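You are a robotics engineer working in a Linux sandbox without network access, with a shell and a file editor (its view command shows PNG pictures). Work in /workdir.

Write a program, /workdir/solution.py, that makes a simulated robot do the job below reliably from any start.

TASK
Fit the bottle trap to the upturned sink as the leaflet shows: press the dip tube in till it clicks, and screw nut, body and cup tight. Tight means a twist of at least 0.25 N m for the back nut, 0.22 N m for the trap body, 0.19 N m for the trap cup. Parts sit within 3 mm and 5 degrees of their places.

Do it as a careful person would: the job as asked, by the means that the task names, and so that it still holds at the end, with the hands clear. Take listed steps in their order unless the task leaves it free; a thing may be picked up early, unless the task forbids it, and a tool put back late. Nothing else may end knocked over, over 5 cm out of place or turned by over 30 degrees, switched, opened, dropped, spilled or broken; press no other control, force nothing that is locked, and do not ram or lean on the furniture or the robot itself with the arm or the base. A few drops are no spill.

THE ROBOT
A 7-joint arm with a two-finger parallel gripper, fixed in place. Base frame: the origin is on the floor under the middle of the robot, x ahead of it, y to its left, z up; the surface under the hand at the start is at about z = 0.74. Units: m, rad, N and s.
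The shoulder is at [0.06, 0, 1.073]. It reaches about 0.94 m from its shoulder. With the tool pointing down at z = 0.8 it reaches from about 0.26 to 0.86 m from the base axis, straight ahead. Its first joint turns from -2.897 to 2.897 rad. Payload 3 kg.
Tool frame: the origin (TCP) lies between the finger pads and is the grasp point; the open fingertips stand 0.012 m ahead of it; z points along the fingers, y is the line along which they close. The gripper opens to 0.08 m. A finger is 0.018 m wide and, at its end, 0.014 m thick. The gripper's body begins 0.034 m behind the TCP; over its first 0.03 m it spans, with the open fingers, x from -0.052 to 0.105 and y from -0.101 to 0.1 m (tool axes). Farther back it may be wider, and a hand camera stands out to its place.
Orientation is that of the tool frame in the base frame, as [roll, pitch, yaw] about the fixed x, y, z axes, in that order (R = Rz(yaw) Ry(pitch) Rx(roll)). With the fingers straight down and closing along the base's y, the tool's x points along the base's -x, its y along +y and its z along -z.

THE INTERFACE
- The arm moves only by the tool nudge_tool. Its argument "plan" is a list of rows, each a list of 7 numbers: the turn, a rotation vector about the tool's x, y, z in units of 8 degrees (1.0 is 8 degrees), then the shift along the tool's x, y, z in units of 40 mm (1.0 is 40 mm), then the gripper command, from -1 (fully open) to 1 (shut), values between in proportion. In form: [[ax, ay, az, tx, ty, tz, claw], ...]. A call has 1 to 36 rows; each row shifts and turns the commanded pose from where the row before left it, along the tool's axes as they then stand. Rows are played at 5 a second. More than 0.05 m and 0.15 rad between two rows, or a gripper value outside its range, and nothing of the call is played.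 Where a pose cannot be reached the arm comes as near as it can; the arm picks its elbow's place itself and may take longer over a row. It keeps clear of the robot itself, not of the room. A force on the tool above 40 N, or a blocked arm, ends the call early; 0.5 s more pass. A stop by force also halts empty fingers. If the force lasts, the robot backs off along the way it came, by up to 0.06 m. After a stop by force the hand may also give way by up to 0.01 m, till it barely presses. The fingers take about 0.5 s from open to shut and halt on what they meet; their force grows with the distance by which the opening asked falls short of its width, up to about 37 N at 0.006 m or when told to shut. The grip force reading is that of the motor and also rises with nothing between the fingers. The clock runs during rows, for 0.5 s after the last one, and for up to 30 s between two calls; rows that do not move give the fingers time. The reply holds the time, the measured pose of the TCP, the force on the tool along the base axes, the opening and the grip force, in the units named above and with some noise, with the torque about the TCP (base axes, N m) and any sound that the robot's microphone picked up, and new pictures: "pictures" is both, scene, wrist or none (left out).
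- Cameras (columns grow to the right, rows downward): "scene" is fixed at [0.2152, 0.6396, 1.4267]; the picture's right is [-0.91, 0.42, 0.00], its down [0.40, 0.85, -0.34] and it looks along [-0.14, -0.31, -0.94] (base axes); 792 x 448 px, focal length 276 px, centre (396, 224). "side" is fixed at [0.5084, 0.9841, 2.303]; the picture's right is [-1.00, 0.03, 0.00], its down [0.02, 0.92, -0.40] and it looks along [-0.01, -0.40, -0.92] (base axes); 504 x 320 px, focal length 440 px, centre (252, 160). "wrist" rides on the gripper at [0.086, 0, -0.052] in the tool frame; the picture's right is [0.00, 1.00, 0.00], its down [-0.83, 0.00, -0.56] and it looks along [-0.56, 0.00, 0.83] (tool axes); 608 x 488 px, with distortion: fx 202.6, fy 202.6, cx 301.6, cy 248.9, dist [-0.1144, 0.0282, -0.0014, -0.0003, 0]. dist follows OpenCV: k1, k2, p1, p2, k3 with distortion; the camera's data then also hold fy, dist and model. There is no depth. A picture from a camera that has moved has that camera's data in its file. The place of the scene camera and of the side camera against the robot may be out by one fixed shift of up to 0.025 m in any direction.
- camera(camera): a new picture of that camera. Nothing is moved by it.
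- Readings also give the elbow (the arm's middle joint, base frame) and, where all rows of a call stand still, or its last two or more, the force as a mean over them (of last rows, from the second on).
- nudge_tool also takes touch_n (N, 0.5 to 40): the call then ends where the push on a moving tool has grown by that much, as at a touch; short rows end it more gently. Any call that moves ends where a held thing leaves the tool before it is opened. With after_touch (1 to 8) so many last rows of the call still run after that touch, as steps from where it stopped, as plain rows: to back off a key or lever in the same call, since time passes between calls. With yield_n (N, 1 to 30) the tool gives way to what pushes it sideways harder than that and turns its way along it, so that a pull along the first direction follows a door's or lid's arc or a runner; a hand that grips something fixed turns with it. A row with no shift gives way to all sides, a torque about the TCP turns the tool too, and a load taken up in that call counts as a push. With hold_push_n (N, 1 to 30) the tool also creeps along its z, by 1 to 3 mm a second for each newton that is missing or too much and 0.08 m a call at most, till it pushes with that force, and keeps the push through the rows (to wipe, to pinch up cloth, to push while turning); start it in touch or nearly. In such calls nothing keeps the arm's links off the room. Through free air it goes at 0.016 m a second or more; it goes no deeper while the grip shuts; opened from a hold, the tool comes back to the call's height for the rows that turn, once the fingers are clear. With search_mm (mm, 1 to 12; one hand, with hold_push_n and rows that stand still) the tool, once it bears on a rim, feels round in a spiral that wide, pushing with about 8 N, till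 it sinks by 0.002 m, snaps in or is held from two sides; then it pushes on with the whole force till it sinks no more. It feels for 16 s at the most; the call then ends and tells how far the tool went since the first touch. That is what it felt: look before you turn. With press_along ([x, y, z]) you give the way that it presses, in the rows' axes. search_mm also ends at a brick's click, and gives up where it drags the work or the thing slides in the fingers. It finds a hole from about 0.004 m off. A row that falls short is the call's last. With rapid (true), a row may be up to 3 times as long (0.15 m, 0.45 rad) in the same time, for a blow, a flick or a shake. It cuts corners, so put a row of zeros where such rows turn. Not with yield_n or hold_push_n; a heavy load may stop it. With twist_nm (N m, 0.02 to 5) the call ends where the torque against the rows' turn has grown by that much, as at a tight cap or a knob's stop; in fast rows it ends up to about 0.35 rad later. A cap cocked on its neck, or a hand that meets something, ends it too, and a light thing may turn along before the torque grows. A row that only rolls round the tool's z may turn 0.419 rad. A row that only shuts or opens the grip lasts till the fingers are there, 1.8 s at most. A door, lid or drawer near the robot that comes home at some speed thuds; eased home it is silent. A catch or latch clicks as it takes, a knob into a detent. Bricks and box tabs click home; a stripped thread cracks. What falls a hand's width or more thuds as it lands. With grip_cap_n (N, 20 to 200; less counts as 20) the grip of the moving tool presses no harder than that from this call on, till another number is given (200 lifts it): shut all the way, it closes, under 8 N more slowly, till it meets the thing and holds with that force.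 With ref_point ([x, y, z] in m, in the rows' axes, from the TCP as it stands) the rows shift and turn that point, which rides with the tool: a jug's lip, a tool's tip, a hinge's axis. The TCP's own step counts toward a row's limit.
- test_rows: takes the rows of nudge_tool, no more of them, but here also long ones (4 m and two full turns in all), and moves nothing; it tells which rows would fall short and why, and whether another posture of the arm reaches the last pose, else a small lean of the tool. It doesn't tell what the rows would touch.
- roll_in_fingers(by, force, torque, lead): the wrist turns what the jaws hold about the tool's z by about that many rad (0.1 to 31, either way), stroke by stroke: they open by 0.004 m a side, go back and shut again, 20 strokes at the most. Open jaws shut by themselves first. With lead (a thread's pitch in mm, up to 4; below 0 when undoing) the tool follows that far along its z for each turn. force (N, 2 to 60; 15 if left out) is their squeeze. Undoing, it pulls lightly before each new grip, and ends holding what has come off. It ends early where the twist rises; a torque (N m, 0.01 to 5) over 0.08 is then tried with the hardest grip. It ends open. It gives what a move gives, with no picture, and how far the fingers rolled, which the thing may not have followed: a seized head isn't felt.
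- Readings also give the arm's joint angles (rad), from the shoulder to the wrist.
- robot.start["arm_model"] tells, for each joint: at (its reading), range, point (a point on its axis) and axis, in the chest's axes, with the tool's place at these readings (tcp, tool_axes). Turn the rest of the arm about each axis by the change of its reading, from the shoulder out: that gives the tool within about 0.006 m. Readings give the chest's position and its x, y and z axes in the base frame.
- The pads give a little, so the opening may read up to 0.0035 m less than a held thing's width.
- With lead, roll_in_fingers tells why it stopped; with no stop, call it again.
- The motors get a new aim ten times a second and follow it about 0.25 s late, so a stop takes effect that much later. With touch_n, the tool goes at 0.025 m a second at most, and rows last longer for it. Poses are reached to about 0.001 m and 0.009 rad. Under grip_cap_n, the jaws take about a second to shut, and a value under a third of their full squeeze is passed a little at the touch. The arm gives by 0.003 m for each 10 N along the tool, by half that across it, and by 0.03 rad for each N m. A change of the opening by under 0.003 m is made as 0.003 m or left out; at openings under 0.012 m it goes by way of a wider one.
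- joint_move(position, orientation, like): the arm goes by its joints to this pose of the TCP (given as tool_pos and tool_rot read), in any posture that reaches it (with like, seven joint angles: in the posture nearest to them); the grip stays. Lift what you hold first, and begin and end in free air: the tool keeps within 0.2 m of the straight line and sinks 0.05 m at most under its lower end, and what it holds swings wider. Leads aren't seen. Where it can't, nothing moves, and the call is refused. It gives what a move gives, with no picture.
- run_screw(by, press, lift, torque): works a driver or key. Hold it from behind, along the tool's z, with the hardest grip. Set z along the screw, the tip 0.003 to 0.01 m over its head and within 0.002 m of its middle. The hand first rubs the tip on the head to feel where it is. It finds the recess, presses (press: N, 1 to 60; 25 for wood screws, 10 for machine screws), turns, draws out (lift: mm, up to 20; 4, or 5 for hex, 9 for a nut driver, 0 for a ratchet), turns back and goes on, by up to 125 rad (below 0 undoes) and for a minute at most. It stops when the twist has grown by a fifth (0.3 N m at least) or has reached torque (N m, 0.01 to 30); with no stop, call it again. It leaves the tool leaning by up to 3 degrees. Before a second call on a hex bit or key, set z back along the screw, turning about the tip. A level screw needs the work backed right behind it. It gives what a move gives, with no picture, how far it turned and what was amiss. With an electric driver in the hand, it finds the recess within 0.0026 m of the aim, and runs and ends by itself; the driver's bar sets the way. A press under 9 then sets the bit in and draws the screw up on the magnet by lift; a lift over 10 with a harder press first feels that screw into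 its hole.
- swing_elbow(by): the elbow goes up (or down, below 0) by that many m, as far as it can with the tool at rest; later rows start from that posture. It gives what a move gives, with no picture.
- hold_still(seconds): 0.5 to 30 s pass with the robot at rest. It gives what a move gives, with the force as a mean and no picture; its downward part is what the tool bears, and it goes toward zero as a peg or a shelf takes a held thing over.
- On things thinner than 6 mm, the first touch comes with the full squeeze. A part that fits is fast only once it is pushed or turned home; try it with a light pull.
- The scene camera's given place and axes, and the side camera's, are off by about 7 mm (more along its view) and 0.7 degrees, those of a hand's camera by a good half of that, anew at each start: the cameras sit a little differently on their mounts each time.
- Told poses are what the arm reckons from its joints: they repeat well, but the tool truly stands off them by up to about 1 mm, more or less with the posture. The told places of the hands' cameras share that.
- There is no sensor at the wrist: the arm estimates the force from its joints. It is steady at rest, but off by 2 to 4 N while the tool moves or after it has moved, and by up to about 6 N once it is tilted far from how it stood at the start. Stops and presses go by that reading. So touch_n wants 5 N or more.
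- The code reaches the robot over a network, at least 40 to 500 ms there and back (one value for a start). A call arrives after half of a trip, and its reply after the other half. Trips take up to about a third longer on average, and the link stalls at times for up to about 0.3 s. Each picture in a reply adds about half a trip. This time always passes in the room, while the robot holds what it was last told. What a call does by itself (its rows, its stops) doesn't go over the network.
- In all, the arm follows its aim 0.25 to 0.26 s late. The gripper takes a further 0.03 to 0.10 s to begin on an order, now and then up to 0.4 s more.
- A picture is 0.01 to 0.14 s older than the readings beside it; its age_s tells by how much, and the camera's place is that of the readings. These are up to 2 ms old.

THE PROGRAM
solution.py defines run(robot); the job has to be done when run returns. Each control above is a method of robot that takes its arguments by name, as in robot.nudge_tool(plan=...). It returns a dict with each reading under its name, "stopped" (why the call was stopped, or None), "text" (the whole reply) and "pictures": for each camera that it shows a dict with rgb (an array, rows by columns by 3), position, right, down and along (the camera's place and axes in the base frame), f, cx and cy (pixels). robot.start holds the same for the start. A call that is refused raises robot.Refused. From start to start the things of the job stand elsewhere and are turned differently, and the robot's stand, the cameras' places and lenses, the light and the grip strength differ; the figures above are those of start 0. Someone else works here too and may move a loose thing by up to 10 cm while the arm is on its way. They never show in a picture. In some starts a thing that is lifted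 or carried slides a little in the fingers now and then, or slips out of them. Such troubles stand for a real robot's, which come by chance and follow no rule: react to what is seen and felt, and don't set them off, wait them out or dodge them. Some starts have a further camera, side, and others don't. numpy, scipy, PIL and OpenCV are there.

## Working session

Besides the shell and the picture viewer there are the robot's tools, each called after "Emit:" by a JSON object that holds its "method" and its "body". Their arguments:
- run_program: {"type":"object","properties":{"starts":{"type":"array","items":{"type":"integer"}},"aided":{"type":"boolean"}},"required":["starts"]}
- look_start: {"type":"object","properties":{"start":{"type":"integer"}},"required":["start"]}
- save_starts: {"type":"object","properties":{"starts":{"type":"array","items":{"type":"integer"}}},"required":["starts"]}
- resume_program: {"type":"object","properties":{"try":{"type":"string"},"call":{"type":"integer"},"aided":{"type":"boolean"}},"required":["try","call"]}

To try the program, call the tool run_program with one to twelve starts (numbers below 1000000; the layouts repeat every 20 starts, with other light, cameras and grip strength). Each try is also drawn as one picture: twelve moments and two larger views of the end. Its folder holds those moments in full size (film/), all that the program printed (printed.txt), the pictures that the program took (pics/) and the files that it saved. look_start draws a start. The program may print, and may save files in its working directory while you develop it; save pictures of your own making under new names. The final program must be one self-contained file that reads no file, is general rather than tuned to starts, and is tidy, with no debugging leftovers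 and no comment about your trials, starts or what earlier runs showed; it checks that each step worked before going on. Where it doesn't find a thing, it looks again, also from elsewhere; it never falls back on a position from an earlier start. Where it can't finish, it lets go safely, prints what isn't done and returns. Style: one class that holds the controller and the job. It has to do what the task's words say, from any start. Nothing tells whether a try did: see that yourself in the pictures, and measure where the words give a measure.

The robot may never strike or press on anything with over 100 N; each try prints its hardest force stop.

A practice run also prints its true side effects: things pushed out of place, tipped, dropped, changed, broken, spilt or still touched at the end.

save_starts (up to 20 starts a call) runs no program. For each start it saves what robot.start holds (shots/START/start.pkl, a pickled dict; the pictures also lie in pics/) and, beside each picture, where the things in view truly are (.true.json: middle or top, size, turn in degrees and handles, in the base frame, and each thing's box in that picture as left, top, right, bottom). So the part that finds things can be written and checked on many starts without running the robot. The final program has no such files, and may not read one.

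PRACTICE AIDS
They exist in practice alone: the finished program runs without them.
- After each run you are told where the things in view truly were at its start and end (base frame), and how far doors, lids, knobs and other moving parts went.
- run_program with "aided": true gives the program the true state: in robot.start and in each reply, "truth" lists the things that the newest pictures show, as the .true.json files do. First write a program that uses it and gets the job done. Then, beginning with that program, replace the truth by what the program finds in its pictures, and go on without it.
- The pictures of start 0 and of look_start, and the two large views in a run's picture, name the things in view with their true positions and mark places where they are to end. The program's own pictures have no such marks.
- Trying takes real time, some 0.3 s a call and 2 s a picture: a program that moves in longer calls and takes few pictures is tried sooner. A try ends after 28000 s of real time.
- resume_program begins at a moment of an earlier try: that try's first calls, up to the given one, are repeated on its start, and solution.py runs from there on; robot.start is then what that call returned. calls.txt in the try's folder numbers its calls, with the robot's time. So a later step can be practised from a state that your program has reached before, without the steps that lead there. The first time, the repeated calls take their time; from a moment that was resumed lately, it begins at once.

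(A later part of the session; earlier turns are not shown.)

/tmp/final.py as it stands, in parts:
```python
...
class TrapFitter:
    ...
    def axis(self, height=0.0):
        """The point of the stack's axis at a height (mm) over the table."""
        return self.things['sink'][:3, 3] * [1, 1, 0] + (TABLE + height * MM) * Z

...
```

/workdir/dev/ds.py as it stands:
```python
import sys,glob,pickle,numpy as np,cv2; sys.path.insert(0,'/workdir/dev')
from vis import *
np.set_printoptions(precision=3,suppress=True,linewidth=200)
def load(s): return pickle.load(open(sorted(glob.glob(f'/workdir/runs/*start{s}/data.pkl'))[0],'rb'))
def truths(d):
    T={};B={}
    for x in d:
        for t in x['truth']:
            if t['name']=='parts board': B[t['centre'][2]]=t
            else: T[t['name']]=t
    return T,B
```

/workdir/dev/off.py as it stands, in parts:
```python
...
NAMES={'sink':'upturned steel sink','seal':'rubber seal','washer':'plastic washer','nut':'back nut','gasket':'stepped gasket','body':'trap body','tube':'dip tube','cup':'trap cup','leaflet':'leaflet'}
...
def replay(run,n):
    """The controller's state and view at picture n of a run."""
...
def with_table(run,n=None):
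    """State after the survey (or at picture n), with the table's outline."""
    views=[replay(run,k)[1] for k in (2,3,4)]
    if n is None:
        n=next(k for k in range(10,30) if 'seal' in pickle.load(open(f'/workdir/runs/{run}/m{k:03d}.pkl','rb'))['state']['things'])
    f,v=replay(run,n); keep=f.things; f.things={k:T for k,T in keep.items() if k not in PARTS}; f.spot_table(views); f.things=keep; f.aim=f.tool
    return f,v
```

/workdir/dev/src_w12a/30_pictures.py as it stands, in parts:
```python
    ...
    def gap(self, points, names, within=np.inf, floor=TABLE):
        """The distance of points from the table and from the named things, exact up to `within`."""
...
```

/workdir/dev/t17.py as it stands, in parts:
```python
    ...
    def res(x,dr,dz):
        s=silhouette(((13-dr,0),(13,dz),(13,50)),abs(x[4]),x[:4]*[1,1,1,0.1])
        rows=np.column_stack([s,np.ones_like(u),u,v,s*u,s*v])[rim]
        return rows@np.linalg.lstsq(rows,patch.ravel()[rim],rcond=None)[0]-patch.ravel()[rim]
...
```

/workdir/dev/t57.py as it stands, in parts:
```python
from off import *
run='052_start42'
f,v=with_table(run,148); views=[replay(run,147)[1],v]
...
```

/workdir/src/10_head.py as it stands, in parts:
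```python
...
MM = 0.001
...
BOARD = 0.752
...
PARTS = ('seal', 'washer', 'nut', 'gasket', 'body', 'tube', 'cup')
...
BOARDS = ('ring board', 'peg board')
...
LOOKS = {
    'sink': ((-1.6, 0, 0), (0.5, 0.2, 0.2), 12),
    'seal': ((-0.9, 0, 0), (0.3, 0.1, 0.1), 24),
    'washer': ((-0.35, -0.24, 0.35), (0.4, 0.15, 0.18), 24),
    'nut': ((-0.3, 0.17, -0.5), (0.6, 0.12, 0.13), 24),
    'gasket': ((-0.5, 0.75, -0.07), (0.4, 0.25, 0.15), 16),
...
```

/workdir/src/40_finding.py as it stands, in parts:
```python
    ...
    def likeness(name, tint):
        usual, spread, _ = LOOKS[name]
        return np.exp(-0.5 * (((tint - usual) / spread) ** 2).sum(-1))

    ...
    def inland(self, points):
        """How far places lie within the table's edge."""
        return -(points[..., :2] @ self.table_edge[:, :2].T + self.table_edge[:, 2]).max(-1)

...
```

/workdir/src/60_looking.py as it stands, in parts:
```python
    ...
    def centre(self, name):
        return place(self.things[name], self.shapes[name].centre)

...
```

```bash
cd /workdir/dev; cat > t59.py <<'E'
from off import *
import os
cases=[]
rng=np.random.default_rng(0)
for d in sorted(glob.glob('/workdir/runs/0[45][089]_start*')):
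    run=d.split('/')[-1]
    if run[:3] not in ('048','049','050'): continue
    ms=[pickle.load(open(p,'rb')) for p in sorted(glob.glob(d+'/m???.pkl'))]
    seen=set()
    for i in range(10,len(ms)-1):
        a,b=ms[i],ms[i+1]
        if a['state']['held'] or b['state']['held'] or b['call']-a['call']>3: continue
        za,zb=(m['pic']['position'][2]-0.752 for m in (a,b))
        if not (0.235<za<0.32 and abs(za-zb)<0.02): continue
        ta={t['name']:t for t in a['reading'].get('truth',[])}; tb={t['name']:t for t in b['reading'].get('truth',[])}
        mid=(np.array(a['reading']['tool_pos'])+b['reading']['tool_pos'])/2
        for name in PARTS:
            t=tb.get(NAMES[name]) or ta.get(NAMES[name])
            if not t or name in b['state']['stacked'] or t['centre'][2]>0.8 or t['centre'][2]<0.7: continue
            c=np.array(t['centre'])
            if np.abs(c-mid)[:2].max()>0.2: continue
            key=(name,tuple((c[:2]/0.01).round()))
            if key in seen: continue
            seen.add(key); cases.append((run,i+1,name,c,mid))
pickle.dump(cases,open('patch_cases.pkl','wb'))
from collections import Counter
print(len(cases),Counter(c[2] for c in cases))
E
python t59.py; cat > t60.py <<'E'
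from off import *
cases=pickle.load(open('patch_cases.pkl','rb'))+[('052_start42',147,'tube',np.array([0.5545,-0.012,0.7526]),np.array([0.638,0.021,0.768]))]
def patches(f,name,chart,variant):
    cells,tint,seen=chart; tint=tint.copy()
    on=f.inland(cells)>-0.01
    grey=np.clip(tint[...,0]*60+128,0,255).astype(np.uint8)
    tint[...,0]-=(cv2.medianBlur(grey,51)-128.0)/60
    if variant>=1: seen=seen&on
    if variant>=2:
        off=f.gap(cells*(X+Y)+Z*0.746,BOARDS,0.02,-1)>0.012
        k={2:0.5,3:0.3,4:0}[variant]
        tint[off,0]=LOOKS[name][0][0]+k*(tint[off,0]-LOOKS[name][0][0])
    like,size=f.likeness(name,tint)*seen,LOOKS[name][2]/3
    like=ndimage.gaussian_filter(like,0.8*size)-0.7*ndimage.gaussian_filter(like,2.2*size)
    peaks=(like==ndimage.maximum_filter(like,15))&(like>0.02)
    s=cells[peaks][np.argsort(-like[peaks])]
    return s[f.inland(s)>-0.02]
tables={}; res=[]
for run,n,name,c,mid in cases:
    if run not in tables: tables[run]=with_table(run)[0].table_edge
    f,v=replay(run,n+1); views=[replay(run,n)[1],v]; f.table_edge=tables[run]; f.things.pop(name,None)
    chart=f.chart(views,mid,0.24,BOARD+min(f.shapes[name].centre[2],20*MM))
    ranks=[]
    for variant in range(5):
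        s=patches(f,name,chart,variant); d=np.abs((s-c)[:,:2]).max(1)<(0.04 if name in('tube','body') else 0.022)
        ranks.append(d.argmax() if d.any() else 99)
    wood=f.gap((c*(X+Y)+Z*0.746)[None],BOARDS,0.02,-1)[0]>0
    res.append((name,wood,ranks))
    if max(ranks)>2: print(run,n,name,'wood' if wood else 'board',ranks,'rs %.0f'%(1000*np.linalg.norm((c-f.axis())[:2])),flush=True)
for name in PARTS:
    for w in (0,1):
        r=np.array([x[2] for x in res if x[0]==name and x[1]==w])
        if len(r): print(name,'wood' if w else 'board',len(r),'top1',(r==0).sum(0),'found',(r<(12 if name in('tube','body') else 5)).sum(0))
E
timeout 560 python t60.py | grep -v jpeg
```

```text
225 Counter({'gasket': 49, 'tube': 32, 'cup': 32, 'washer': 31, 'nut': 30, 'seal': 28, 'body': 23})
048_start1 11 cup board [np.int64(0), np.int64(0), np.int64(0), np.int64(0), np.int64(3)] rs 368
048_start2 13 seal board [np.int64(0), np.int64(0), np.int64(0), np.int64(1), np.int64(3)] rs 290
048_start3 11 tube board [np.int64(3), np.int64(4), np.int64(4), np.int64(6), np.int64(7)] rs 226
048_start5 11 tube board [np.int64(7), np.int64(8), np.int64(8), np.int64(8), np.int64(8)] rs 250
048_start5 13 seal board [np.int64(0), np.int64(0), np.int64(0), np.int64(3), np.int64(3)] rs 280
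048_start6 13 seal board [np.int64(0), np.int64(0), np.int64(0), np.int64(3), np.int64(4)] rs 266
048_start7 11 tube board [99, 99, np.int64(0), np.int64(0), np.int64(0)] rs 505
048_start8 11 tube board [np.int64(2), np.int64(2), np.int64(0), np.int64(0), np.int64(5)] rs 307
048_start8 11 cup board [np.int64(0), np.int64(0), np.int64(1), np.int64(1), np.int64(3)] rs 386
049_start27 11 tube board [np.int64(0), np.int64(0), np.int64(3), np.int64(0), np.int64(0)] rs 505
049_start32 11 tube wood [np.int64(5), np.int64(5), np.int64(1), np.int64(0), np.int64(0)] rs 375
049_start34 11 tube wood [np.int64(7), np.int64(6), np.int64(2), np.int64(1), np.int64(2)] rs 433
049_start34 13 seal board [np.int64(0), np.int64(0), np.int64(0), np.int64(0), np.int64(4)] rs 277
049_start35 11 cup board [np.int64(1), np.int64(1), np.int64(1), np.int64(2), np.int64(3)] rs 301
049_start38 11 tube board [np.int64(0), np.int64(0), np.int64(0), np.int64(2), np.int64(3)] rs 307
049_start39 11 cup board [np.int64(1), np.int64(1), np.int64(1), 99, 99] rs 452
050_start11 11 tube board [np.int64(8), np.int64(8), np.int64(8), np.int64(8), np.int64(4)] rs 480
050_start13 108 cup board [99, 99, 99, 99, 99] rs 245
050_start19 11 tube board [np.int64(0), np.int64(0), np.int64(1), np.int64(2), np.int64(3)] rs 262
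050_start19 13 seal board [np.int64(0), np.int64(0), np.int64(0), np.int64(4), np.int64(3)] rs 248
050_start19 65 seal wood [np.int64(0), np.int64(0), np.int64(0), np.int64(2), np.int64(3)] rs 154
050_start3 11 tube board [np.int64(3), np.int64(4), np.int64(4), np.int64(5), np.int64(7)] rs 226
050_start5 11 tube board [np.int64(6), np.int64(6), np.int64(6), np.int64(6), np.int64(7)] rs 250
050_start5 13 seal board [np.int64(0), np.int64(0), np.int64(0), np.int64(1), np.int64(3)] rs 280
052_start42 147 tube wood [np.int64(9), np.int64(8), np.int64(2), np.int64(0), np.int64(0)] rs 490
seal board 26 top1 [24 26 26 13  6] found [26 26 26 26 26]
seal wood 2 top1 [2 2 1 0 0] found [2 2 2 2 2]
washer board 26 top1 [26 26 26 26 26] found [26 26 26 26 26]
washer wood 5 top1 [5 5 5 5 5] found [5 5 5 5 5]
nut board 12 top1 [12 12 12 12 12] found [12 12 12 12 12]
nut wood 18 top1 [18 18 18 18 18] found [18 18 18 18 18]
gasket board 37 top1 [37 37 37 37 37] found [37 37 37 37 37]
gasket wood 12 top1 [12 12 12 12 12] found [12 12 12 12 12]
body board 14 top1 [13 13 12 11 10] found [14 14 14 14 14]
body wood 9 top1 [9 9 9 9 9] found [9 9 9 9 9]
tube board 27 top1 [17 19 19 17  6] found [26 26 27 27 27]
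tube wood 6 top1 [2 2 3 5 5] found [6 6 6 6 6]
cup board 28 top1 [14 14 12 12  9] found [27 27 27 26 26]
cup wood 4 top1 [4 4 4 4 4] found [4 4 4 4 4]
```

```bash
cd /workdir; wc -l src/*.py; cat src/10_head.py src/20_init.py
```

```text
  312 src/10_head.py
   46 src/20_init.py
  171 src/30_pictures.py
  178 src/40_finding.py
  230 src/50_arm.py
  212 src/60_looking.py
  356 src/70_handling.py
  338 src/80_job.py
    4 src/90_run.py
 1847 total
"""Fits the bottle trap to the upturned sink, guided by the wrist camera and by touch."""
from contextlib import suppress
from functools import lru_cache
from itertools import product
from types import SimpleNamespace

import cv2
import numpy as np
from scipy import ndimage
from scipy.spatial import ConvexHull
from scipy.spatial.transform import Rotation

MM = 0.001
DEG = np.pi / 180
X, Y, Z = np.eye(3)
TABLE = 0.74
BOARD = 0.752
REACH = 0.92

# Turned parts: closed (radius, height) outlines in mm, the way up in which they are fitted.
OUTLINES = {
    'sink': [(0, 0), (130, 0), (130, 2.6), (115.9, 3), (107.8, 47), (103.7, 59.1), (97.8, 67), (90, 74.5), (75, 80),
             (45, 84), (37, 88), (21, 88), (21, 132.8), (19.8, 134), (16.1, 134), (16.1, 90), (0, 90)],
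    'seal': [(23.2, 0), (27.6, 0), (29, 1.5), (29, 3.5), (27.6, 5), (23.2, 5), (21.8, 3.5), (21.8, 1.5)],
    'washer': [(21.7, 0), (28, 0), (28, 3.5), (21.7, 3.5)],
    'nut': [(21.2, 0), (28, 0), (28, 2), (24, 2), (24, 14), (21.2, 14)],
    'gasket': [(11.5, 0), (15.5, 0), (16, 7.5), (20, 7.5), (20, 11), (11.5, 11)],
    'body': [(21.5, 0), (26.8, 0), (27.5, 1), (27.5, 20), (26.8, 21), (22.5, 21), (22.5, 26), (26.2, 32), (26.2, 79),
             (28.3, 79), (28.3, 82.5), (22.8, 82.5), (22.8, 95), (21.9, 96), (18.7, 96), (18.7, 45), (13.7, 45),
             (13.7, 26), (10, 26), (10, 17), (21.5, 17)],
    'tube': [(10.5, 0), (11.7, 0), (12.6, 2), (12.6, 98), (10.5, 98)],
    'cup': [(23, 0), (29, 0), (29, 21), (27.2, 21), (27.2, 43.5), (25.7, 48.5), (21, 51.5), (16, 53), (0, 53), (0, 50),
            (17, 50), (23, 45)],
}
HEXAGON = [(19, 2), (25.5, 2), (25.5, 14), (19, 14)]
OUTLET = [(13, 20), (16, 20), (16, 39), (20.5, 39), (20.5, 55), (16, 55), (16, 45), (13, 45)]
OUTLET_HEIGHT = 56 * MM
PARTS = ('seal', 'washer', 'nut', 'gasket', 'body', 'tube', 'cup')
RINGS = PARTS[:4]
BOARDS = ('ring board', 'peg board')

# How far a fit may shift and turn a thing that stands on a level.
SLIDING = (0.01, 0.01, 1e-5, 1e-5, 1e-5, 1e-5)
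SWIVELLING = (0.01, 0.01, 1e-5, 1e-5, 1e-5, 0.1)

# The agreement with the pictures from which a thing counts as seen, and from which there is no need to look on.
SURE = {'sink': 0.45, 'seal': 0.5, 'washer': 0.5, 'nut': 0.45, 'gasket': 0.5, 'body': 0.3, 'tube': 0.28, 'cup': 0.35}
CLEAR = {'seal': 0.66, 'washer': 0.66, 'nut': 0.6, 'gasket': 0.66, 'body': 0.4, 'tube': 0.41, 'cup': 0.52}

# Lightness, red and blue tint of each thing (log units), how much these vary, and the radius (mm) of its patch.
LOOKS = {
    'sink': ((-1.6, 0, 0), (0.5, 0.2, 0.2), 12),
    'seal': ((-0.9, 0, 0), (0.3, 0.1, 0.1), 24),
    'washer': ((-0.35, -0.24, 0.35), (0.4, 0.15, 0.18), 24),
    'nut': ((-0.3, 0.17, -0.5), (0.6, 0.12, 0.13), 24),
    'gasket': ((-0.5, 0.75, -0.07), (0.4, 0.25, 0.15), 16),
    'body': ((0.35, -0.01, -0.02), (0.2, 0.07, 0.07), 26),
    'tube': ((-0.2, -0.04, 0.04), (0.18, 0.05, 0.045), 13),
    'cup': ((0.35, -0.01, -0.02), (0.2, 0.07, 0.07), 22),
}

# Width at the grip, opening asked to hold it, and how low on the part the fingers may reach (mm, best first).
GRIPS = {
    'seal': (8.5, 0, (-2.5, 0.8, 2.3)),
    'washer': (56, 50, (-3.5, -1.5, 0.8)),
    'nut': (51, 0, (6.5,)),
    'gasket': (40, 0, (4,)),
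    'body': (45.6, 0, (85.5,)),
    'tube': (26, 0, (75,)),
    'cup': (54.6, 0, (25,)),
}

# Height of each part's bottom over the table (mm): where it meets a rim, where it has found its way, and at home.
HEIGHTS = {
    'seal': (134, 134, 88),
    'washer': (134, 98, 93),
    'nut': (134, 106, 97),
    'gasket': (134, 132.5, 127),
    'body': (138, 130, 121),
    'tube': (217, 149, 147),
    'cup': (217, 212.5, 202.5),
}

# How far off the axis (mm), how tilted (degrees) and how high (mm) a part may be and still be on its way home.
STARTED = {'seal': (11, 60, 170), 'washer': (11, 60, 170), 'nut': (3, 8, 132), 'gasket': (8, 40, 140),
           'body': (3, 8, 136), 'tube': (4, 8, 159), 'cup': (3, 8, 215)}
SEAL_WALL = 24.5 * MM
LAID_ON = ('seal', 'gasket')
THREADED = ('nut', 'body', 'cup')
STROKE = 4 * np.pi / 3
APPROACH = 36 * MM
STILL = (np.zeros(3), np.zeros(3))

# Boxes (mm, tool frame) that hold the gripper's body and its camera.
PALM_BLOCKS = (((-23, -102, -54), (23, 102, -34)), ((-33, -104, -125), (33, 104, -54)),
               ((-53, -25, -100), (-33, 25, -44)), ((64, -23, -85), (106, 23, -34)), ((33, -12, -110), (64, 12, -60)))

# Balls that hold the wrist (tool x and z from the flange, radius) and the forearm (aside, back, radius).
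WRIST_BALLS = ((0, -0.02, 0.066), (0, -0.07, 0.066), (0, -0.13, 0.07), (0.055, -0.025, 0.04), (-0.055, -0.025, 0.04))
FOREARM_BALLS = ((0, 0, 0.07), (0.045, 0, 0.07), (0.09, 0, 0.075), (0.085, 0.07, 0.065), (0.075, 0.13, 0.062),
                 (0.04, 0.19, 0.075), (0, 0.25, 0.075))

# Height and width (mm) at which a lying part may be taken square to its axis.
ACROSS = {
    'nut': ((7, 51), (-1.5, 54)),
    'gasket': ((5.5, 40), (-4.5, 40)),
    'body': ((92.7, 45.6), (10.5, 55)),
    'tube': [(height, 26) for height in (49, 36, 62, 23, 75, 10, 88)],
    'cup': ((33, 54.6), (10.5, 58)),
}

# Slants (degrees from the part's axis) of the grasps by which a part is fitted, and of those that stand it up.
FITTING_SLANTS = {'body': (0,), 'cup': (0,), 'tube': (-63, -68, -58, -73, -53, -48)}
RING_SLANTS = (0, 10, -10, 20, -20, 30, -30)
SKEWS = (0, 20, -20, 35, -35, 50, -50)
RIGHTING_SLANTS = (58, -58, 52, -52, 64, -64, 46, -46, 40, -40, 30, -30, 20, -20, 10, -10)
SIDE_SLANTS = {'across': (90, 80, 100, 70, 110, 60, 120, 50, 130, 140), 'upturned': (180, 170, 160, 150)}

# How far (mm) a slanted grasp on one of the larger parts may stay back from its place.
SETBACKS = {'body': (0, 3, 6), 'tube': (3, 6, 8.5), 'cup': (0, 3, 6)}
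DRAG_LEANS = (0, -0.12, 0.12, -0.25, 0.25, -0.5, 0.5, -0.8, 0.8, -1.1)


def unit(v):
    return v / np.maximum(np.linalg.norm(v, axis=-1, keepdims=True), 1e-12)


def turn(vector):
    return Rotation.from_rotvec(vector).as_matrix()


def turn_of(R):
    return Rotation.from_matrix(R).as_rotvec()


def axes(z, x):
    """The rotation with the given z axis and its x axis as near as may be to x."""
    z = unit(np.asarray(z, float))
    x = unit(x - z * (z @ x))
    return np.column_stack([x, np.cross(z, x), z])


def pose(p=(0, 0, 0), R=np.eye(3)):
    T = np.eye(4)
    T[:3, :3], T[:3, 3] = R, p
    return T


def shifted(T, by):
    return pose(T[:3, 3] + by, T[:3, :3])


def place(T, points):
    return points @ T[:3, :3].T + T[:3, 3]


def local(T, points):
    return (points - T[:3, 3]) @ T[:3, :3]


def heading(angle):
    return np.array([np.cos(angle), np.sin(angle), 0.0])


def bearing(v):
    return np.arctan2(v[1], v[0])


def tilt_of(T):
    return np.arccos(np.clip(T[2, 2], -1, 1))


def level_grid(half, step):
    line = np.arange(-half, half + step / 2, step)
    return np.stack(np.broadcast_arrays(line, line[:, None], 0), -1).reshape(-1, 3)


def sample(image, uv):
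    """Interpolated values of an image at an array of (column, row) places."""
    flat = uv.reshape(-1, 2).astype(np.float32)
    rows = np.resize(flat, (-(-len(flat) // 1000), 1000, 2))
    values = cv2.remap(image, rows, None, cv2.INTER_LINEAR)
    return values.reshape((-1,) + image.shape[2:])[:len(flat)].reshape(uv.shape[:-1] + image.shape[2:])


def lathe(outline, facets=48, frame=np.eye(4)):
    """A solid turned from an outline: its edges (point, tangent, two normals), skin points and distance function."""
    corners = np.array(outline, float) * MM
    sides = np.roll(corners, -1, 0) - corners
    normals = unit(sides[:, ::-1] * [1, -1])
    pitch = 2 * np.pi / facets
    cell = 0.25 * MM if corners.max() < 0.11 else 0.5 * MM
    pad = 10 * MM
    low, high = np.array([-pad, corners[:, 1].min() - pad]), corners.max(0) + pad
    inside = np.zeros(np.ceil((high - low) / cell).astype(int)[::-1] + 1, np.uint8)
    for mirror in (1, -1):
        cv2.fillPoly(inside, [np.round((corners * [mirror, 1] - low) / cell).astype(np.int32)], 1)
    table = (ndimage.distance_transform_edt(1 - inside) - ndimage.distance_transform_edt(inside) + inside) * cell

    def spin(rz, angle):
        return np.stack(np.broadcast_arrays(rz[0] * np.cos(angle), rz[0] * np.sin(angle), rz[1]), -1)

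    def distance(points):
        p = local(frame, points)
        r = np.hypot(p[..., 0], p[..., 1])
        if facets < 12:
            r = r * np.cos((np.arctan2(p[..., 1], p[..., 0]) + pitch / 2) % pitch - pitch / 2)
        rc, zc = np.minimum(r, high[0]), np.clip(p[..., 2], low[1], high[1])
        beyond = np.hypot(r - rc, p[..., 2] - zc)
        near = table[((zc - low[1]) / cell + 0.5).astype(int), ((rc - low[0]) / cell + 0.5).astype(int)]
        return np.where(beyond > 0, np.hypot(r - rc + pad * (r > rc), np.abs(p[..., 2] - zc) + pad * (p[..., 2] != zc)),
                        near).clip(near)

    edges, skin = [], []
    seams = (np.arange(facets) + 0.5) * pitch
    for corner, side, normal, before in zip(corners, sides, normals, np.roll(normals, 1, 0)):
        if corner[0] > 0:
            count = 24 if corners[:, 0].max() < 0.015 else 48 if corner[0] < 0.1 else 144
            around = (np.arange(count) + 0.5) * 2 * np.pi / count
            facing = np.round(around / pitch) * pitch if facets < 12 else around
            edges.append(np.stack([spin((corner[0] / np.cos(around - facing), corner[1]), around),
                                   spin((1, 0), facing + np.pi / 2), spin(before, facing), spin(normal, facing)], 1))
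        count = int(np.ceil(np.linalg.norm(side) / (3.5 * MM)))
        for k in range(count):
            r, z = corner + side * (k + 0.5) / count
            if r > 0:
                points = spin((r / np.cos(pitch / 2), z), seams)
                skin.append(points)
                if abs(side[1]) > 1.9 * MM:
                    edges.append(np.stack([points, spin(unit(side), seams), spin(normal, seams - pitch / 2),
                                           spin(normal, seams + pitch / 2)], 1))
    edges = np.concatenate(edges) @ frame[:3, :3].T
    edges[:, 0] += frame[:3, 3]
    return SimpleNamespace(edges=edges, skin=place(frame, np.concatenate(skin)), distance=distance)


def block(low, high, frame=np.eye(4), spacing=8 * MM):
    """A box between two corners given in mm, described like a turned solid."""
    low, high = np.array(low) * MM, np.array(high) * MM
    centre, half = (low + high) / 2, (high - low) / 2

    def distance(points):
        q = np.abs(local(frame, points) - centre) - half
        return np.linalg.norm(np.maximum(q, 0), axis=-1) + np.minimum(q.max(-1), 0)

    edges = []
    for i in range(3):
        t, u, v = np.roll(np.eye(3), -i, 0)
        count = int(np.ceil(2 * half[i] / spacing))
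        edges += [[centre + half * (t * ((2 * k + 1) / count - 1) + a * u + b * v), t, a * u, b * v]
                  for a in (-1, 1) for b in (-1, 1) for k in range(count)]
    edges = np.array(edges) @ frame[:3, :3].T
    edges[:, 0] += frame[:3, 3]
    grid = np.stack(np.meshgrid(*[np.linspace(-1, 1, int(np.ceil(2 * h / spacing)) + 1) for h in half]), -1)
    skin = centre + half * grid[np.abs(grid).max(-1) == 1]
    return SimpleNamespace(edges=edges, skin=place(frame, skin), distance=distance)


def union(*solids):
    """Several solids as one shape, with the ball that holds it."""
    def distance(points):
        return np.min([solid.distance(points) for solid in solids], 0)

    edges = np.concatenate([solid.edges for solid in solids])
    skin = np.concatenate([solid.skin for solid in solids])
    centre = (skin.min(0) + skin.max(0)) / 2
    return SimpleNamespace(edges=edges[distance(edges[:, 0]) > -0.6 * MM], skin=skin[distance(skin) > -0.6 * MM],
                           distance=distance, centre=centre, radius=np.linalg.norm(skin - centre, axis=1).max())


def squashed(shape, across):
    """A rubber part as the fingers make it: narrower along y."""
    scale = np.array([1, across, 1])
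    edges = np.concatenate([shape.edges[:, :1] * scale, unit(shape.edges[:, 1:2] * scale),
                            unit(shape.edges[:, 2:] / scale)], 1)
    return SimpleNamespace(edges=edges, skin=shape.skin * scale, distance=lambda p: shape.distance(p / scale),
                           centre=shape.centre, radius=shape.radius)


def build_shapes():
    solids = {name: [lathe(outline)] for name, outline in OUTLINES.items()}
    solids['nut'].append(lathe(HEXAGON, facets=6))
    solids['body'].append(lathe(OUTLET, frame=pose(OUTLET_HEIGHT * Z, axes(X, Y))))
    board = block((-130, -145, 0), (130, 145, 12))
    solids['board'] = [board]
    solids['rails'] = [block((x - 4, -20, 12), (x + 4, 50, 20)) for x in (-73, -37, 37, 73)]
    solids['ring board'] = [board] + solids['rails']
    solids['peg board'] = [board, lathe([(0, 12), (9, 12), (9, 42), (0, 42)], frame=pose((-0.07, 0.11, 0)))]
    slope = pose(-96 * MM * Y, turn(-30 * DEG * X))
    props = [block((-205, 3, 10), (205, 30, 295), slope, 20 * MM), block((-205, 40, 0), (205, 97, 180), spacing=20 * MM)]
    for prop in props:
        prop.edges = prop.edges[:0]
    solids['leaflet'] = [block((-210, 0, 0), (210, 2, 305), slope, 15 * MM)] + props
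    return {name: union(*parts) for name, parts in solids.items()}


@lru_cache(maxsize=64)
def hand_skin(opening):
    """Points on the hand in the tool frame, and the room that each needs."""
    outline = np.array([(12, -18), (0, -10), (0, 12), (14, 12), (14, -2), (25, -18), (25, -34)])
    side = np.concatenate([np.linspace(a, b, int(np.linalg.norm(b - a) / 4) + 1, endpoint=False)
                           for a, b in zip(outline, outline[1:])]) * MM
    fingers = np.array([(x * MM, way * (opening / 2 + y), z)
                        for way in (-1, 1) for x in (-9, -4.5, 0, 4.5, 9) for y, z in side])
    return np.concatenate([fingers, PALM]), np.r_[np.zeros(len(fingers)), np.full(len(PALM), 3 * MM)]


PROBES = [radius * MM * heading(2 * np.pi * k / count)
          for radius, count in ((0, 1), (0.9, 6), (1.8, 10), (2.7, 12)) for k in range(count)]
TUBE_FLIP = pose(98 * MM * Z, turn(np.pi * Y))
PALM = np.concatenate([block(low, high, spacing=14 * MM).skin for low, high in PALM_BLOCKS])


class TrapFitter:
    """The controller (pictures, arm and hand) and the job."""

    def __init__(self, robot):
        self.robot = robot
        self.troubles = (RuntimeError, ValueError, LookupError, robot.Refused)
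        self.reading = robot.start
        self.aim = self.tool                    # the commanded pose of the tool
        self.opening = self.reading['opening']  # the commanded opening
        self.sounds = ''
        self.knocks = 0

        self.shapes = build_shapes()
        self.things = {}                        # the poses of what has been found
        self.table_edge = None                  # the straight lines that bound the table
        self.bare_wood = None                   # places on it with nothing near
        self.stacked = []                       # parts that are on the sink, at home or on their way there
        self.fast = set()                       # parts that no longer lift off
        self.done = []

        self.held = None                        # the part in the hand,
        self.load = None                        # its pose in the tool frame
        self.span = 0                           # and its width between the fingers
        self.tried = []                         # tool poses at which parts were taken
        self.dead_ends = []                     # places at which parts could not be taken
        self.chamfers = [None, None]            # how chamfered the tube's bottom and top looked

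        camera = robot.start['pictures']['wrist']
        eye = pose(camera['position'], axes(camera['along'], np.array(camera['right'])))
        self.told_mount = np.linalg.inv(self.tool) @ eye
        self.mount = self.told_mount.copy()

        arm, chest = robot.start['arm_model'], np.array(robot.start['chest position'])
        self.joint_zero = np.array(arm['at'])
        self.joint_low, self.joint_high = np.array(arm['range']).T
        self.joint_points, self.joint_axes = arm['point'] + chest, unit(np.array(arm['axis']))
        self.tool_zero = pose(arm['tcp'] + chest, Rotation.from_matrix(np.array(arm['tool_axes']).T).as_matrix())

    @property
    def tool(self):
        return pose(self.reading['tool_pos'], Rotation.from_euler('xyz', self.reading['tool_rot']).as_matrix())

    @property
    def joints(self):
        return np.array(self.reading['joint angles'])
```

```bash
cd /workdir; cat src/30_pictures.py src/40_finding.py
```

```text
    # ------------------------------------------------------------------ pictures

    def develop(self, picture):
        """A wrist picture as lightness and two tints (the grey palm being neutral), with the run of its edges."""
        level = picture['rgb'].astype(np.float32) + 12
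        split = np.array([[1 / 3, 1, 0], [1 / 3, -1, -1], [1 / 3, 0, 1]], np.float32)
        tint, plain = np.log(level) @ split, level @ split
        smooth = np.dstack([cv2.GaussianBlur(plain[..., 0], (0, 0), 0.6),
                            1.5 * cv2.GaussianBlur(plain[..., 1:], (0, 0), 1.0)])
        around = cv2.GaussianBlur(plain[..., 0], (0, 0), 10)[..., None]
        du, dv = (cv2.Scharr(smooth, -1, i, 1 - i) / 32 / around for i in (1, 0))
        power = (du * du + dv * dv).sum(-1)
        floor = max(6 * float(np.median(power)), 1e-4)
        grain = np.dstack([(du * du - dv * dv).sum(-1), 2 * (du * dv).sum(-1)]) / (power + floor)[..., None]
        palm = np.median(tint[-40:, 150:-150].reshape(-1, 3), 0)
        tint -= [np.median(tint[:-130, :, 0]), palm[1], palm[2]]
        return SimpleNamespace(tool=self.tool, opening=self.reading['opening'],
                               tint=cv2.GaussianBlur(tint, (0, 0), 0.9), warmth=level[..., 0] - level[..., 2],
                               slopes=np.dstack([du, dv]), floor=np.sqrt(floor),
                               grain=grain, haze=cv2.GaussianBlur(grain, (0, 0), 1.5),
                               lens={key: picture[key] for key in ('f', 'fy', 'cx', 'cy', 'dist')})

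    def project(self, view, points):
        p = local(view.tool @ self.mount, points)
        depth = np.maximum(p[..., 2], 1e-3)
        x, y = np.clip(p[..., 0] / depth, -9, 9), np.clip(p[..., 1] / depth, -9, 9)
        k1, k2, p1, p2, k3 = view.lens['dist']
        r2 = x * x + y * y
        gain = 1 + r2 * (k1 + r2 * (k2 + r2 * k3))
        return np.stack([view.lens['cx'] + view.lens['f'] * (x * gain + 2 * p1 * x * y + p2 * (r2 + 2 * x * x)),
                         view.lens['cy'] + view.lens['fy'] * (y * gain + p1 * (r2 + 2 * y * y) + 2 * p2 * x * y)], -1)

    def in_sight(self, view, points):
        """Which points lie within the picture and are not behind the palm or a finger."""
        uv = self.project(view, points)
        seen = (uv > 6).all(-1) & (uv < np.array(view.tint.shape[1::-1]) - 7).all(-1)
        p, eye = local(view.tool, points), self.mount[:3, 3]
        for x in (11 * MM, 0, -11 * MM):
            share = (eye[0] - x) / np.maximum(eye[0] - p[..., 0], 1e-6)
            hit = eye + (p - eye) * share[..., None]
            out, z = np.abs(hit[..., 1]) - view.opening / 2, hit[..., 2]
            finger = (z < 14 * MM) & (out > -1.5 * MM) & (out < np.interp(z, (-0.018, 0), (0.028, 0.016)))
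            seen &= ~((share < 1) & (finger | (z < -26 * MM)))
        return seen

    def gap(self, points, names, within=np.inf, floor=TABLE):
        """The distance of points from the table and from the named things, exact up to `within`."""
        gap = points[..., 2] - floor
        for name in names:
            shape, p = self.shapes[name], local(self.things[name], points)
            near = np.linalg.norm(p - shape.centre, axis=-1) < shape.radius + within
            if near.any():
                gap[near] = np.minimum(gap[near], shape.distance(p[near]))
        return gap

    def others(self, *names):
        return [name for name in self.things if name not in names]

    def unhidden(self, view, points, hiders, margin=0):
        """Which points are not behind the named things, nor within a margin of them."""
        if not hiders:
            return np.ones(len(points), bool)
        sight = unit((view.tool @ self.mount)[:3, 3] - points)
        rays = points[:, None] + sight[:, None] * np.arange(2, 100, 3)[:, None] * MM
        return self.gap(rays, hiders, margin, -1).min(1) > margin

    def contour(self, view, name, T, hiders=()):
        """The visible outline and creases of a thing at pose T.

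        Returns points, tangents, whether each is outline, and how many there would be with nothing in the way.
        """
        shape, eye = self.shapes[name], (view.tool @ self.mount)[:3, 3]
        edges = shape.edges
        sight = unit(local(T, eye) - edges[:, 0])
        first, second = (edges[:, 2] * sight).sum(1), (edges[:, 3] * sight).sum(1)
        outline = first * second < 0
        keep = outline | ((first > 0) & (second > 0) & ((edges[:, 2] * edges[:, 3]).sum(1) < 0.6))
        edges, sight, outline = edges[keep], sight[keep], outline[keep]
        reach = np.linspace(0.05, 1, 28) ** 1.7 * min(2 * shape.radius, 0.12)
        rays = (edges[:, 0] + 0.3 * MM * (edges[:, 2] + edges[:, 3]))[:, None] + sight[:, None] * reach[:, None]
        points = place(T, edges[:, 0])
        clear = shape.distance(rays).min(1) > -0.1 * MM
        margin = 3 * MM * (name == 'sink' or name in self.done)
        keep = clear & self.in_sight(view, points) & self.unhidden(view, points, hiders, margin)
        return points[keep], edges[keep, 1] @ T[:3, :3].T, outline[keep], clear.sum()

    def trace(self, view, points, tangents):
        """Where contour points fall in a picture, and the contour's normals there."""
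        uv = self.project(view, points)
        along = unit(self.project(view, points + 0.1 * MM * tangents) - uv)
        return uv, along[..., ::-1] * [1, -1]

    def agreement(self, grain, uv, normals):
        """From -1 to 1 for each contour point: how well an edge of the picture runs along it."""
        value = sample(grain, uv)
        return (value[..., 0] * (normals[..., 0] ** 2 - normals[..., 1] ** 2)
                + value[..., 1] * 2 * normals[..., 0] * normals[..., 1])

    def score(self, name, T, views, hiders=(), showing=0.75):
        """The mean agreement of a thing's contour with the pictures, less where under a given share of it shows."""
        total = seen = whole = 0
        for view in views:
            points, tangents, _, count = self.contour(view, name, T, hiders)
            seen, whole = seen + len(points), whole + count
            if len(points):
                total += self.agreement(view.grain, *self.trace(view, points, tangents)).sum()
        return total / max(seen, showing * whole, 30)

    def edge_offsets(self, view, points, tangents, spread):
        """Seeks the picture's edge across each contour point.

        Returns the way (px per m) in which the point moves across its contour, the edge's offset (px) and a weight.
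        """
        uv, normals = self.trace(view, points, tangents)
        across = unit(np.cross(points - (view.tool @ self.mount)[:3, 3], tangents))
        gain = ((self.project(view, points + 0.1 * MM * across) - uv) * normals).sum(1) / (0.1 * MM)
        steps = np.arange(-np.ceil(4 * spread) - 1, np.ceil(4 * spread) + 2) / 2
        line = uv[:, None] + normals[:, None] * steps[:, None]
        du, dv = sample(view.slopes[..., :3], line), sample(view.slopes[..., 3:], line)
        nu, nv = normals[:, 0, None, None], normals[:, 1, None, None]
        slope = np.linalg.norm(du * nu + dv * nv, axis=-1)
        clean = np.maximum(slope ** 2 - ((du * nv - dv * nu) ** 2).sum(-1), 0)
        left, mid, right = slope[:, :-2], slope[:, 1:-1], slope[:, 2:]
        strength = clean[:, 1:-1] / (mid ** 2 + 2 * view.floor ** 2) * ((mid >= left) & (mid > right))
        nearness = np.exp(-0.5 * (steps[1:-1] / spread) ** 2)
        rows, best = np.arange(len(uv)), np.argmax(strength * np.sqrt(mid) * nearness, 1)
        left, mid, right = left[rows, best], mid[rows, best], right[rows, best]
        offset = steps[1:-1][best] + np.clip(0.25 * (right - left) / (2 * mid - left - right + 1e-9), -0.25, 0.25)
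        return across * gain[:, None], offset, strength[rows, best]

    def snugness(self, name, T, views, hiders=()):
        """The share of a fitted thing's contour that lies on an edge to within a fraction of a pixel."""
        shares = [0.0]
        for view in views:
            points, tangents, _, _ = self.contour(view, name, T, hiders)
            if len(points):
                _, offset, weight = self.edge_offsets(view, points, tangents, 1.5)
                shares.extend(weight * np.exp(-0.5 * (offset / 0.4) ** 2))
        return np.mean(shares)

    def fit(self, name, T, views, leeway, hiders=(), spreads=(4, 3, 2, 1.5, 1, 1), calibrate=False):
        """Draws a thing's pose onto the pictures' edges. leeway: how far it may shift and turn along x, y, z."""
        start, centre = T, self.shapes[name].centre
        prior = 1 / np.r_[leeway, [5 * MM] * 3, [0.4 * DEG] * 3][:12 if calibrate else 6]
        for spread in spreads:
            pivot, rows, offsets, weights = place(T, centre), [], [], []
            for view in views:
                points, tangents, outline, _ = self.contour(view, name, T, hiders)
                if len(points):
                    way, offset, weight = self.edge_offsets(view, points, tangents, spread)
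                    eye = view.tool @ self.mount
                    rows.append(np.hstack([way, np.cross(points - pivot, way), -way @ eye[:3, :3],
                                           -np.cross(points - eye[:3, 3], way) @ eye[:3, :3]])[:, :len(prior)])
                    offsets.append(offset)
                    weights.append(weight * np.where(outline, 1, 0.6))
            if not rows:
                break
            rows, offsets, weights = np.concatenate(rows), np.concatenate(offsets), np.concatenate(weights)
            drift = np.linalg.inv(self.told_mount) @ self.mount
            moved = np.r_[pivot - place(start, centre), turn_of(T[:3, :3] @ start[:3, :3].T),
                          drift[:3, 3], turn_of(drift[:3, :3])][:len(prior)]
            step = np.zeros(len(prior))
            for scale in (1.5, 1, 0.7, 0.5, 0.5):
                weighted = rows.T * weights / (1 + ((offsets - rows @ step) / (scale * spread)) ** 2) ** 2
                step = np.linalg.solve(weighted @ rows + np.diag(prior ** 2), weighted @ offsets - prior ** 2 * moved)
            R = turn(step[3:6]) @ T[:3, :3]
            T = pose(pivot + step[:3] - R @ centre, R)
            if calibrate:
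                self.mount = self.mount @ pose(step[6:9], turn(step[9:]))
        return T

    # ------------------------------------------------------------------ finding things

    def chart(self, views, centre, half, height):
        """The pictures' tints laid onto a level plane around a centre, known things left out."""
        line = np.arange(-half, half, 3 * MM)
        cells = np.stack(np.broadcast_arrays(centre[0] + line, centre[1] + line[:, None], height), -1)
        total, count = np.zeros(cells.shape, np.float32), np.zeros(cells.shape[:2], np.float32)
        for view in views:
            free = np.ones(view.tint.shape[:2], np.float32)
            for name in self.others(*BOARDS):
                skin = place(self.things[name], self.shapes[name].skin[::3])
                skin = skin[local(view.tool @ self.mount, skin)[:, 2] > 0.02]
                if len(skin):
                    outline = np.clip(self.project(view, skin), -300, 900).astype(np.int32)
                    cv2.fillConvexPoly(free, cv2.convexHull(outline), 0)
            uv = self.project(view, cells)
            weight = sample(free, uv) * self.in_sight(view, cells)
            weight /= (np.linalg.norm(cells - (view.tool @ self.mount)[:3, 3], axis=-1) / 0.3) ** 6
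            total += sample(view.tint, uv) * weight[..., None]
            count += weight
        return cells, total / np.maximum(count, 1e-9)[..., None], count > 1e-9

    @staticmethod
    def likeness(name, tint):
        usual, spread, _ = LOOKS[name]
        return np.exp(-0.5 * (((tint - usual) / spread) ** 2).sum(-1))

    def patches(self, name, views, centre, half):
        """Places that have the colour of a thing, the likeliest first."""
        height = TABLE + 134 * MM if name == 'sink' else BOARD + min(self.shapes[name].centre[2], 20 * MM)
        cells, tint, seen = self.chart(views, centre, half, height)
        grey = np.clip(tint[..., 0] * 60 + 128, 0, 255).astype(np.uint8)
        tint[..., 0] -= (cv2.medianBlur(grey, 51) - 128.0) / 60 * (name != 'sink')
        like, size = self.likeness(name, tint) * seen, LOOKS[name][2] / 3
        like = ndimage.gaussian_filter(like, 0.8 * size) - 0.7 * ndimage.gaussian_filter(like, 2.2 * size)
        peaks = (like == ndimage.maximum_filter(like, 15)) & (like > 0.02)
        return cells[peaks][np.argsort(-like[peaks])]

    @staticmethod
    def attitudes(name):
        """The ways in which a part may be turned at rest, in groups."""
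        def spun(R, count, span=2 * np.pi):
            return [turn(Z * span * k / count) @ R for k in range(count)]

        def leaning(ways, *angles):
            return [turn(heading(k * np.pi / 6) * angle * DEG) @ R for angle in angles for k in range(12) for R in ways]

        upright, flipped, lying = np.eye(3), turn(np.pi * X), turn(np.pi / 2 * X)
        if name == 'nut':
            level = [spun(R, 3, np.pi / 3) for R in (upright, flipped)]
            return [ways + leaning(ways, 20) for ways in level] + [leaning(level[0][::2], 50, 75, 102, 130)]
        if name == 'gasket':
            return [[R] + leaning([R], 22) for R in (upright, flipped)] + [leaning([upright], 50, 75, 105, 130)]
        if name == 'body':
            return [spun(lying, 30) + spun(lying.T, 30), spun(upright, 18) + spun(flipped, 12)]
        if name == 'tube':
            return [spun(lying, 24, np.pi) + [upright], leaning([upright], 78, 60)]
        if name == 'cup':
            return [[R] + leaning([R], 12) for R in (upright, flipped)] + [spun(lying, 18)]
        return [[upright] + leaning([upright], 15), leaning([upright], 35, 55, 75)]

    def resting(self, name, R, spot):
        """The pose of a thing that is turned by R and let down at a spot onto the table, a board or the sink."""
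        shape = self.shapes[name]
        T = pose(spot * [1, 1, 0] - R @ shape.centre * [1, 1, 0], R)
        skin = place(T, shape.skin[::3])
        support = np.full(len(skin), TABLE)
        for board in BOARDS:
            support[(np.abs(local(self.things[board], skin)[:, :2]) < (0.128, 0.143)).all(1)] = BOARD
        if np.linalg.norm((spot - self.axis())[:2]) < 0.1:
            radii, heights = np.array(OUTLINES['sink'][10:2:-1]).T * MM
            support = TABLE + np.interp(np.linalg.norm((skin - self.axis())[:, :2], axis=1), radii, heights)
        return shifted(T, Z * (support - skin[:, 2]).max())

    def sweep(self, name, views, guesses, shifts, hiders=()):
        """Tries each guessed pose at all shifts and returns them at their best places, the best first."""
        found = []
        for T in guesses:
            total = np.zeros(len(shifts))
            for view in views:
                points, tangents, _, count = self.contour(view, name, T, hiders)
                some = np.linspace(0, len(points) - 1, min(len(points), 70)).astype(int)
                if len(points) > max(0.12 * count, 10):
                    _, normals = self.trace(view, points[some], tangents[some])
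                    uv = self.project(view, points[some] + shifts[:, None])
                    total += self.agreement(view.haze, uv, normals).mean(1)
            found.append((total.max(), shifted(T, shifts[total.argmax()])))
        return [T for _, T in sorted(found, key=lambda item: -item[0])]

    def colour_share(self, name, T, views, hiders=()):
        """How much of a part's visible skin has the part's tint."""
        shape, shares = self.shapes[name], [0.0]
        skin = shape.skin[::max(len(shape.skin) // 300, 1)]
        for view in views:
            sight = unit(local(T, (view.tool @ self.mount)[:3, 3]) - skin)
            rays = skin[:, None] + sight[:, None] * np.geomspace(1.5 * MM, 2 * shape.radius, 16)[:, None]
            points = place(T, skin[shape.distance(rays).min(1) > 0.5 * MM])
            points = points[self.in_sight(view, points) & self.unhidden(view, points, hiders)]
            if len(points) > 10:
                off = (sample(view.tint, self.project(view, points)) - LOOKS[name][0]) / LOOKS[name][1]
                shares.append(np.mean(np.linalg.norm(off * [0.5, 1, 1], axis=1) < 2))
        return max(shares)

    def merit(self, name, T, views, showing=0.75):
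        """How well a part at pose T explains the pictures, by edges and colour, and fits among the other things."""
        others = self.others(name, self.held)
        sunk = -self.gap(place(T, self.shapes[name].skin[::5]), others, 0).min()
        return (self.score(name, T, views, others, showing) * min(self.colour_share(name, T, views, others) / 0.6, 1)
                * np.interp(sunk, (4 * MM, 12 * MM), (1, 0.3)))

    def match(self, name, views, spot, half):
        """The best pose of a loose part near a spot, with its merit."""
        guesses = [self.things[name]] if name in self.things else []
        for group in self.attitudes(name):
            at_rest = [self.resting(name, R, spot) for R in group]
            guesses += self.sweep(name, views, at_rest, level_grid(half, 3 * MM))[:3]
        poses = [self.fit(name, T, views, [6 * MM] * 3 + [0.2] * 3, self.others(name, *BOARDS)) for T in guesses]
        return max(((self.merit(name, T, views), T) for T in poses),
                   key=lambda item: item[0] * self.snugness(name, item[1], views, self.others(name, self.held)))

    def candidates(self, name, views, centre, half):
        """Poses that a loose part may have anywhere in a region, with their merits, the best first."""
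        long, found = name in ('body', 'tube'), []
        spots = self.patches(name, views, centre, half)
        spots = spots[(self.inland(spots) > -0.02) & (self.safety(spots) > -0.08)]
        spots = [(spot, 36 if long else 18) for spot in spots[:12 if long else 5]]
        by_sink = [(self.axis() + radius * MM * heading(2 * np.pi * k / count), reach)
                   for radius, count, reach in ((62, 8, 24), (150, 12, 39)) for k in range(count)]
        for spot, reach in spots + [item for item in by_sink if np.linalg.norm((item[0] - centre)[:2]) < 0.7 * half]:
            merit, T = self.match(name, views, spot, reach * MM)
            if self.inland(place(T, self.shapes[name].centre)) > -0.02:
                found.append((merit, T))
                if merit > SURE[name] + 0.22:
                    break
        return sorted(found, key=lambda item: -item[0])

    def seek(self, name, views, centre, half):
        return next(iter(self.candidates(name, views, centre, half)), (0, None))

    def spot_sink(self, view):
        """The sink's best pose in one picture of the table, found by its dark bore, with its score."""
        best = (0, None)
        for spot in self.patches('sink', [view], view.tool[:3, 3], 0.6)[:8]:
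            T = self.sweep('sink', [view], [pose([*spot[:2], TABLE])], level_grid(15 * MM, 3 * MM))[0]
            T = self.fit('sink', T, [view], SLIDING)
            best = max(best, (self.score('sink', T, [view]), T), key=lambda item: item[0])
        return best

    def spot_furniture(self, views):
        """Finds the boards on both sides of the sink, tells them apart by the rails on one, and finds the leaflet."""
        sink, found = self.things['sink'][:3, 3], []
        row = bearing(sink) - np.pi / 2
        for shape, side in (('board', np.pi), ('board', 0), ('leaflet', np.pi / 2)):
            beside = sink + 0.33 * heading(row + side)
            guesses = [pose(beside, turn(Z * (row + yaw * DEG))) for yaw in range(-36, 37, 4)]
            poses = [self.fit(shape, T, views, SWIVELLING, ['sink'])
                     for T in self.sweep(shape, views, guesses, level_grid(0.16, 8 * MM))[:6]]
            found.append(max(poses, key=lambda T: self.score(shape, T, views, ['sink'])))
        self.things['leaflet'] = found.pop()
        self.things.update(zip(BOARDS, sorted(found, key=lambda T: -self.score('rails', T, views, ['sink']))))

    def spot_table(self, views):
        """Finds the places that show nothing but wood, and from them and the boards the table's edge."""
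        cells, tint, seen = self.chart(views, self.axis(), 0.78, TABLE)
        wood = ndimage.binary_closing(seen & (tint[..., 1] - tint[..., 2] > 0.2), iterations=2)
        self.bare_wood = cells[::4, ::4][ndimage.distance_transform_edt(wood)[::4, ::4] * 3 * MM > 0.04]
        inner = [self.bare_wood] + [place(self.things[board], level_grid(0.09, 0.18)) for board in BOARDS]
        self.table_edge = ConvexHull(np.concatenate(inner)[:, :2]).equations - [0, 0, 0.04]

    def inland(self, points):
        """How far places lie within the table's edge."""
        return -(points[..., :2] @ self.table_edge[:, :2].T + self.table_edge[:, 2]).max(-1)

    def safety(self, points):
        """How far, up to 0.2 m, a part may roll from places before it is off the table or out of reach."""
        away = np.linalg.norm((points - self.joint_points[0])[..., :2], axis=-1)
        return np.minimum(self.inland(points), REACH - away).clip(max=0.2)
```

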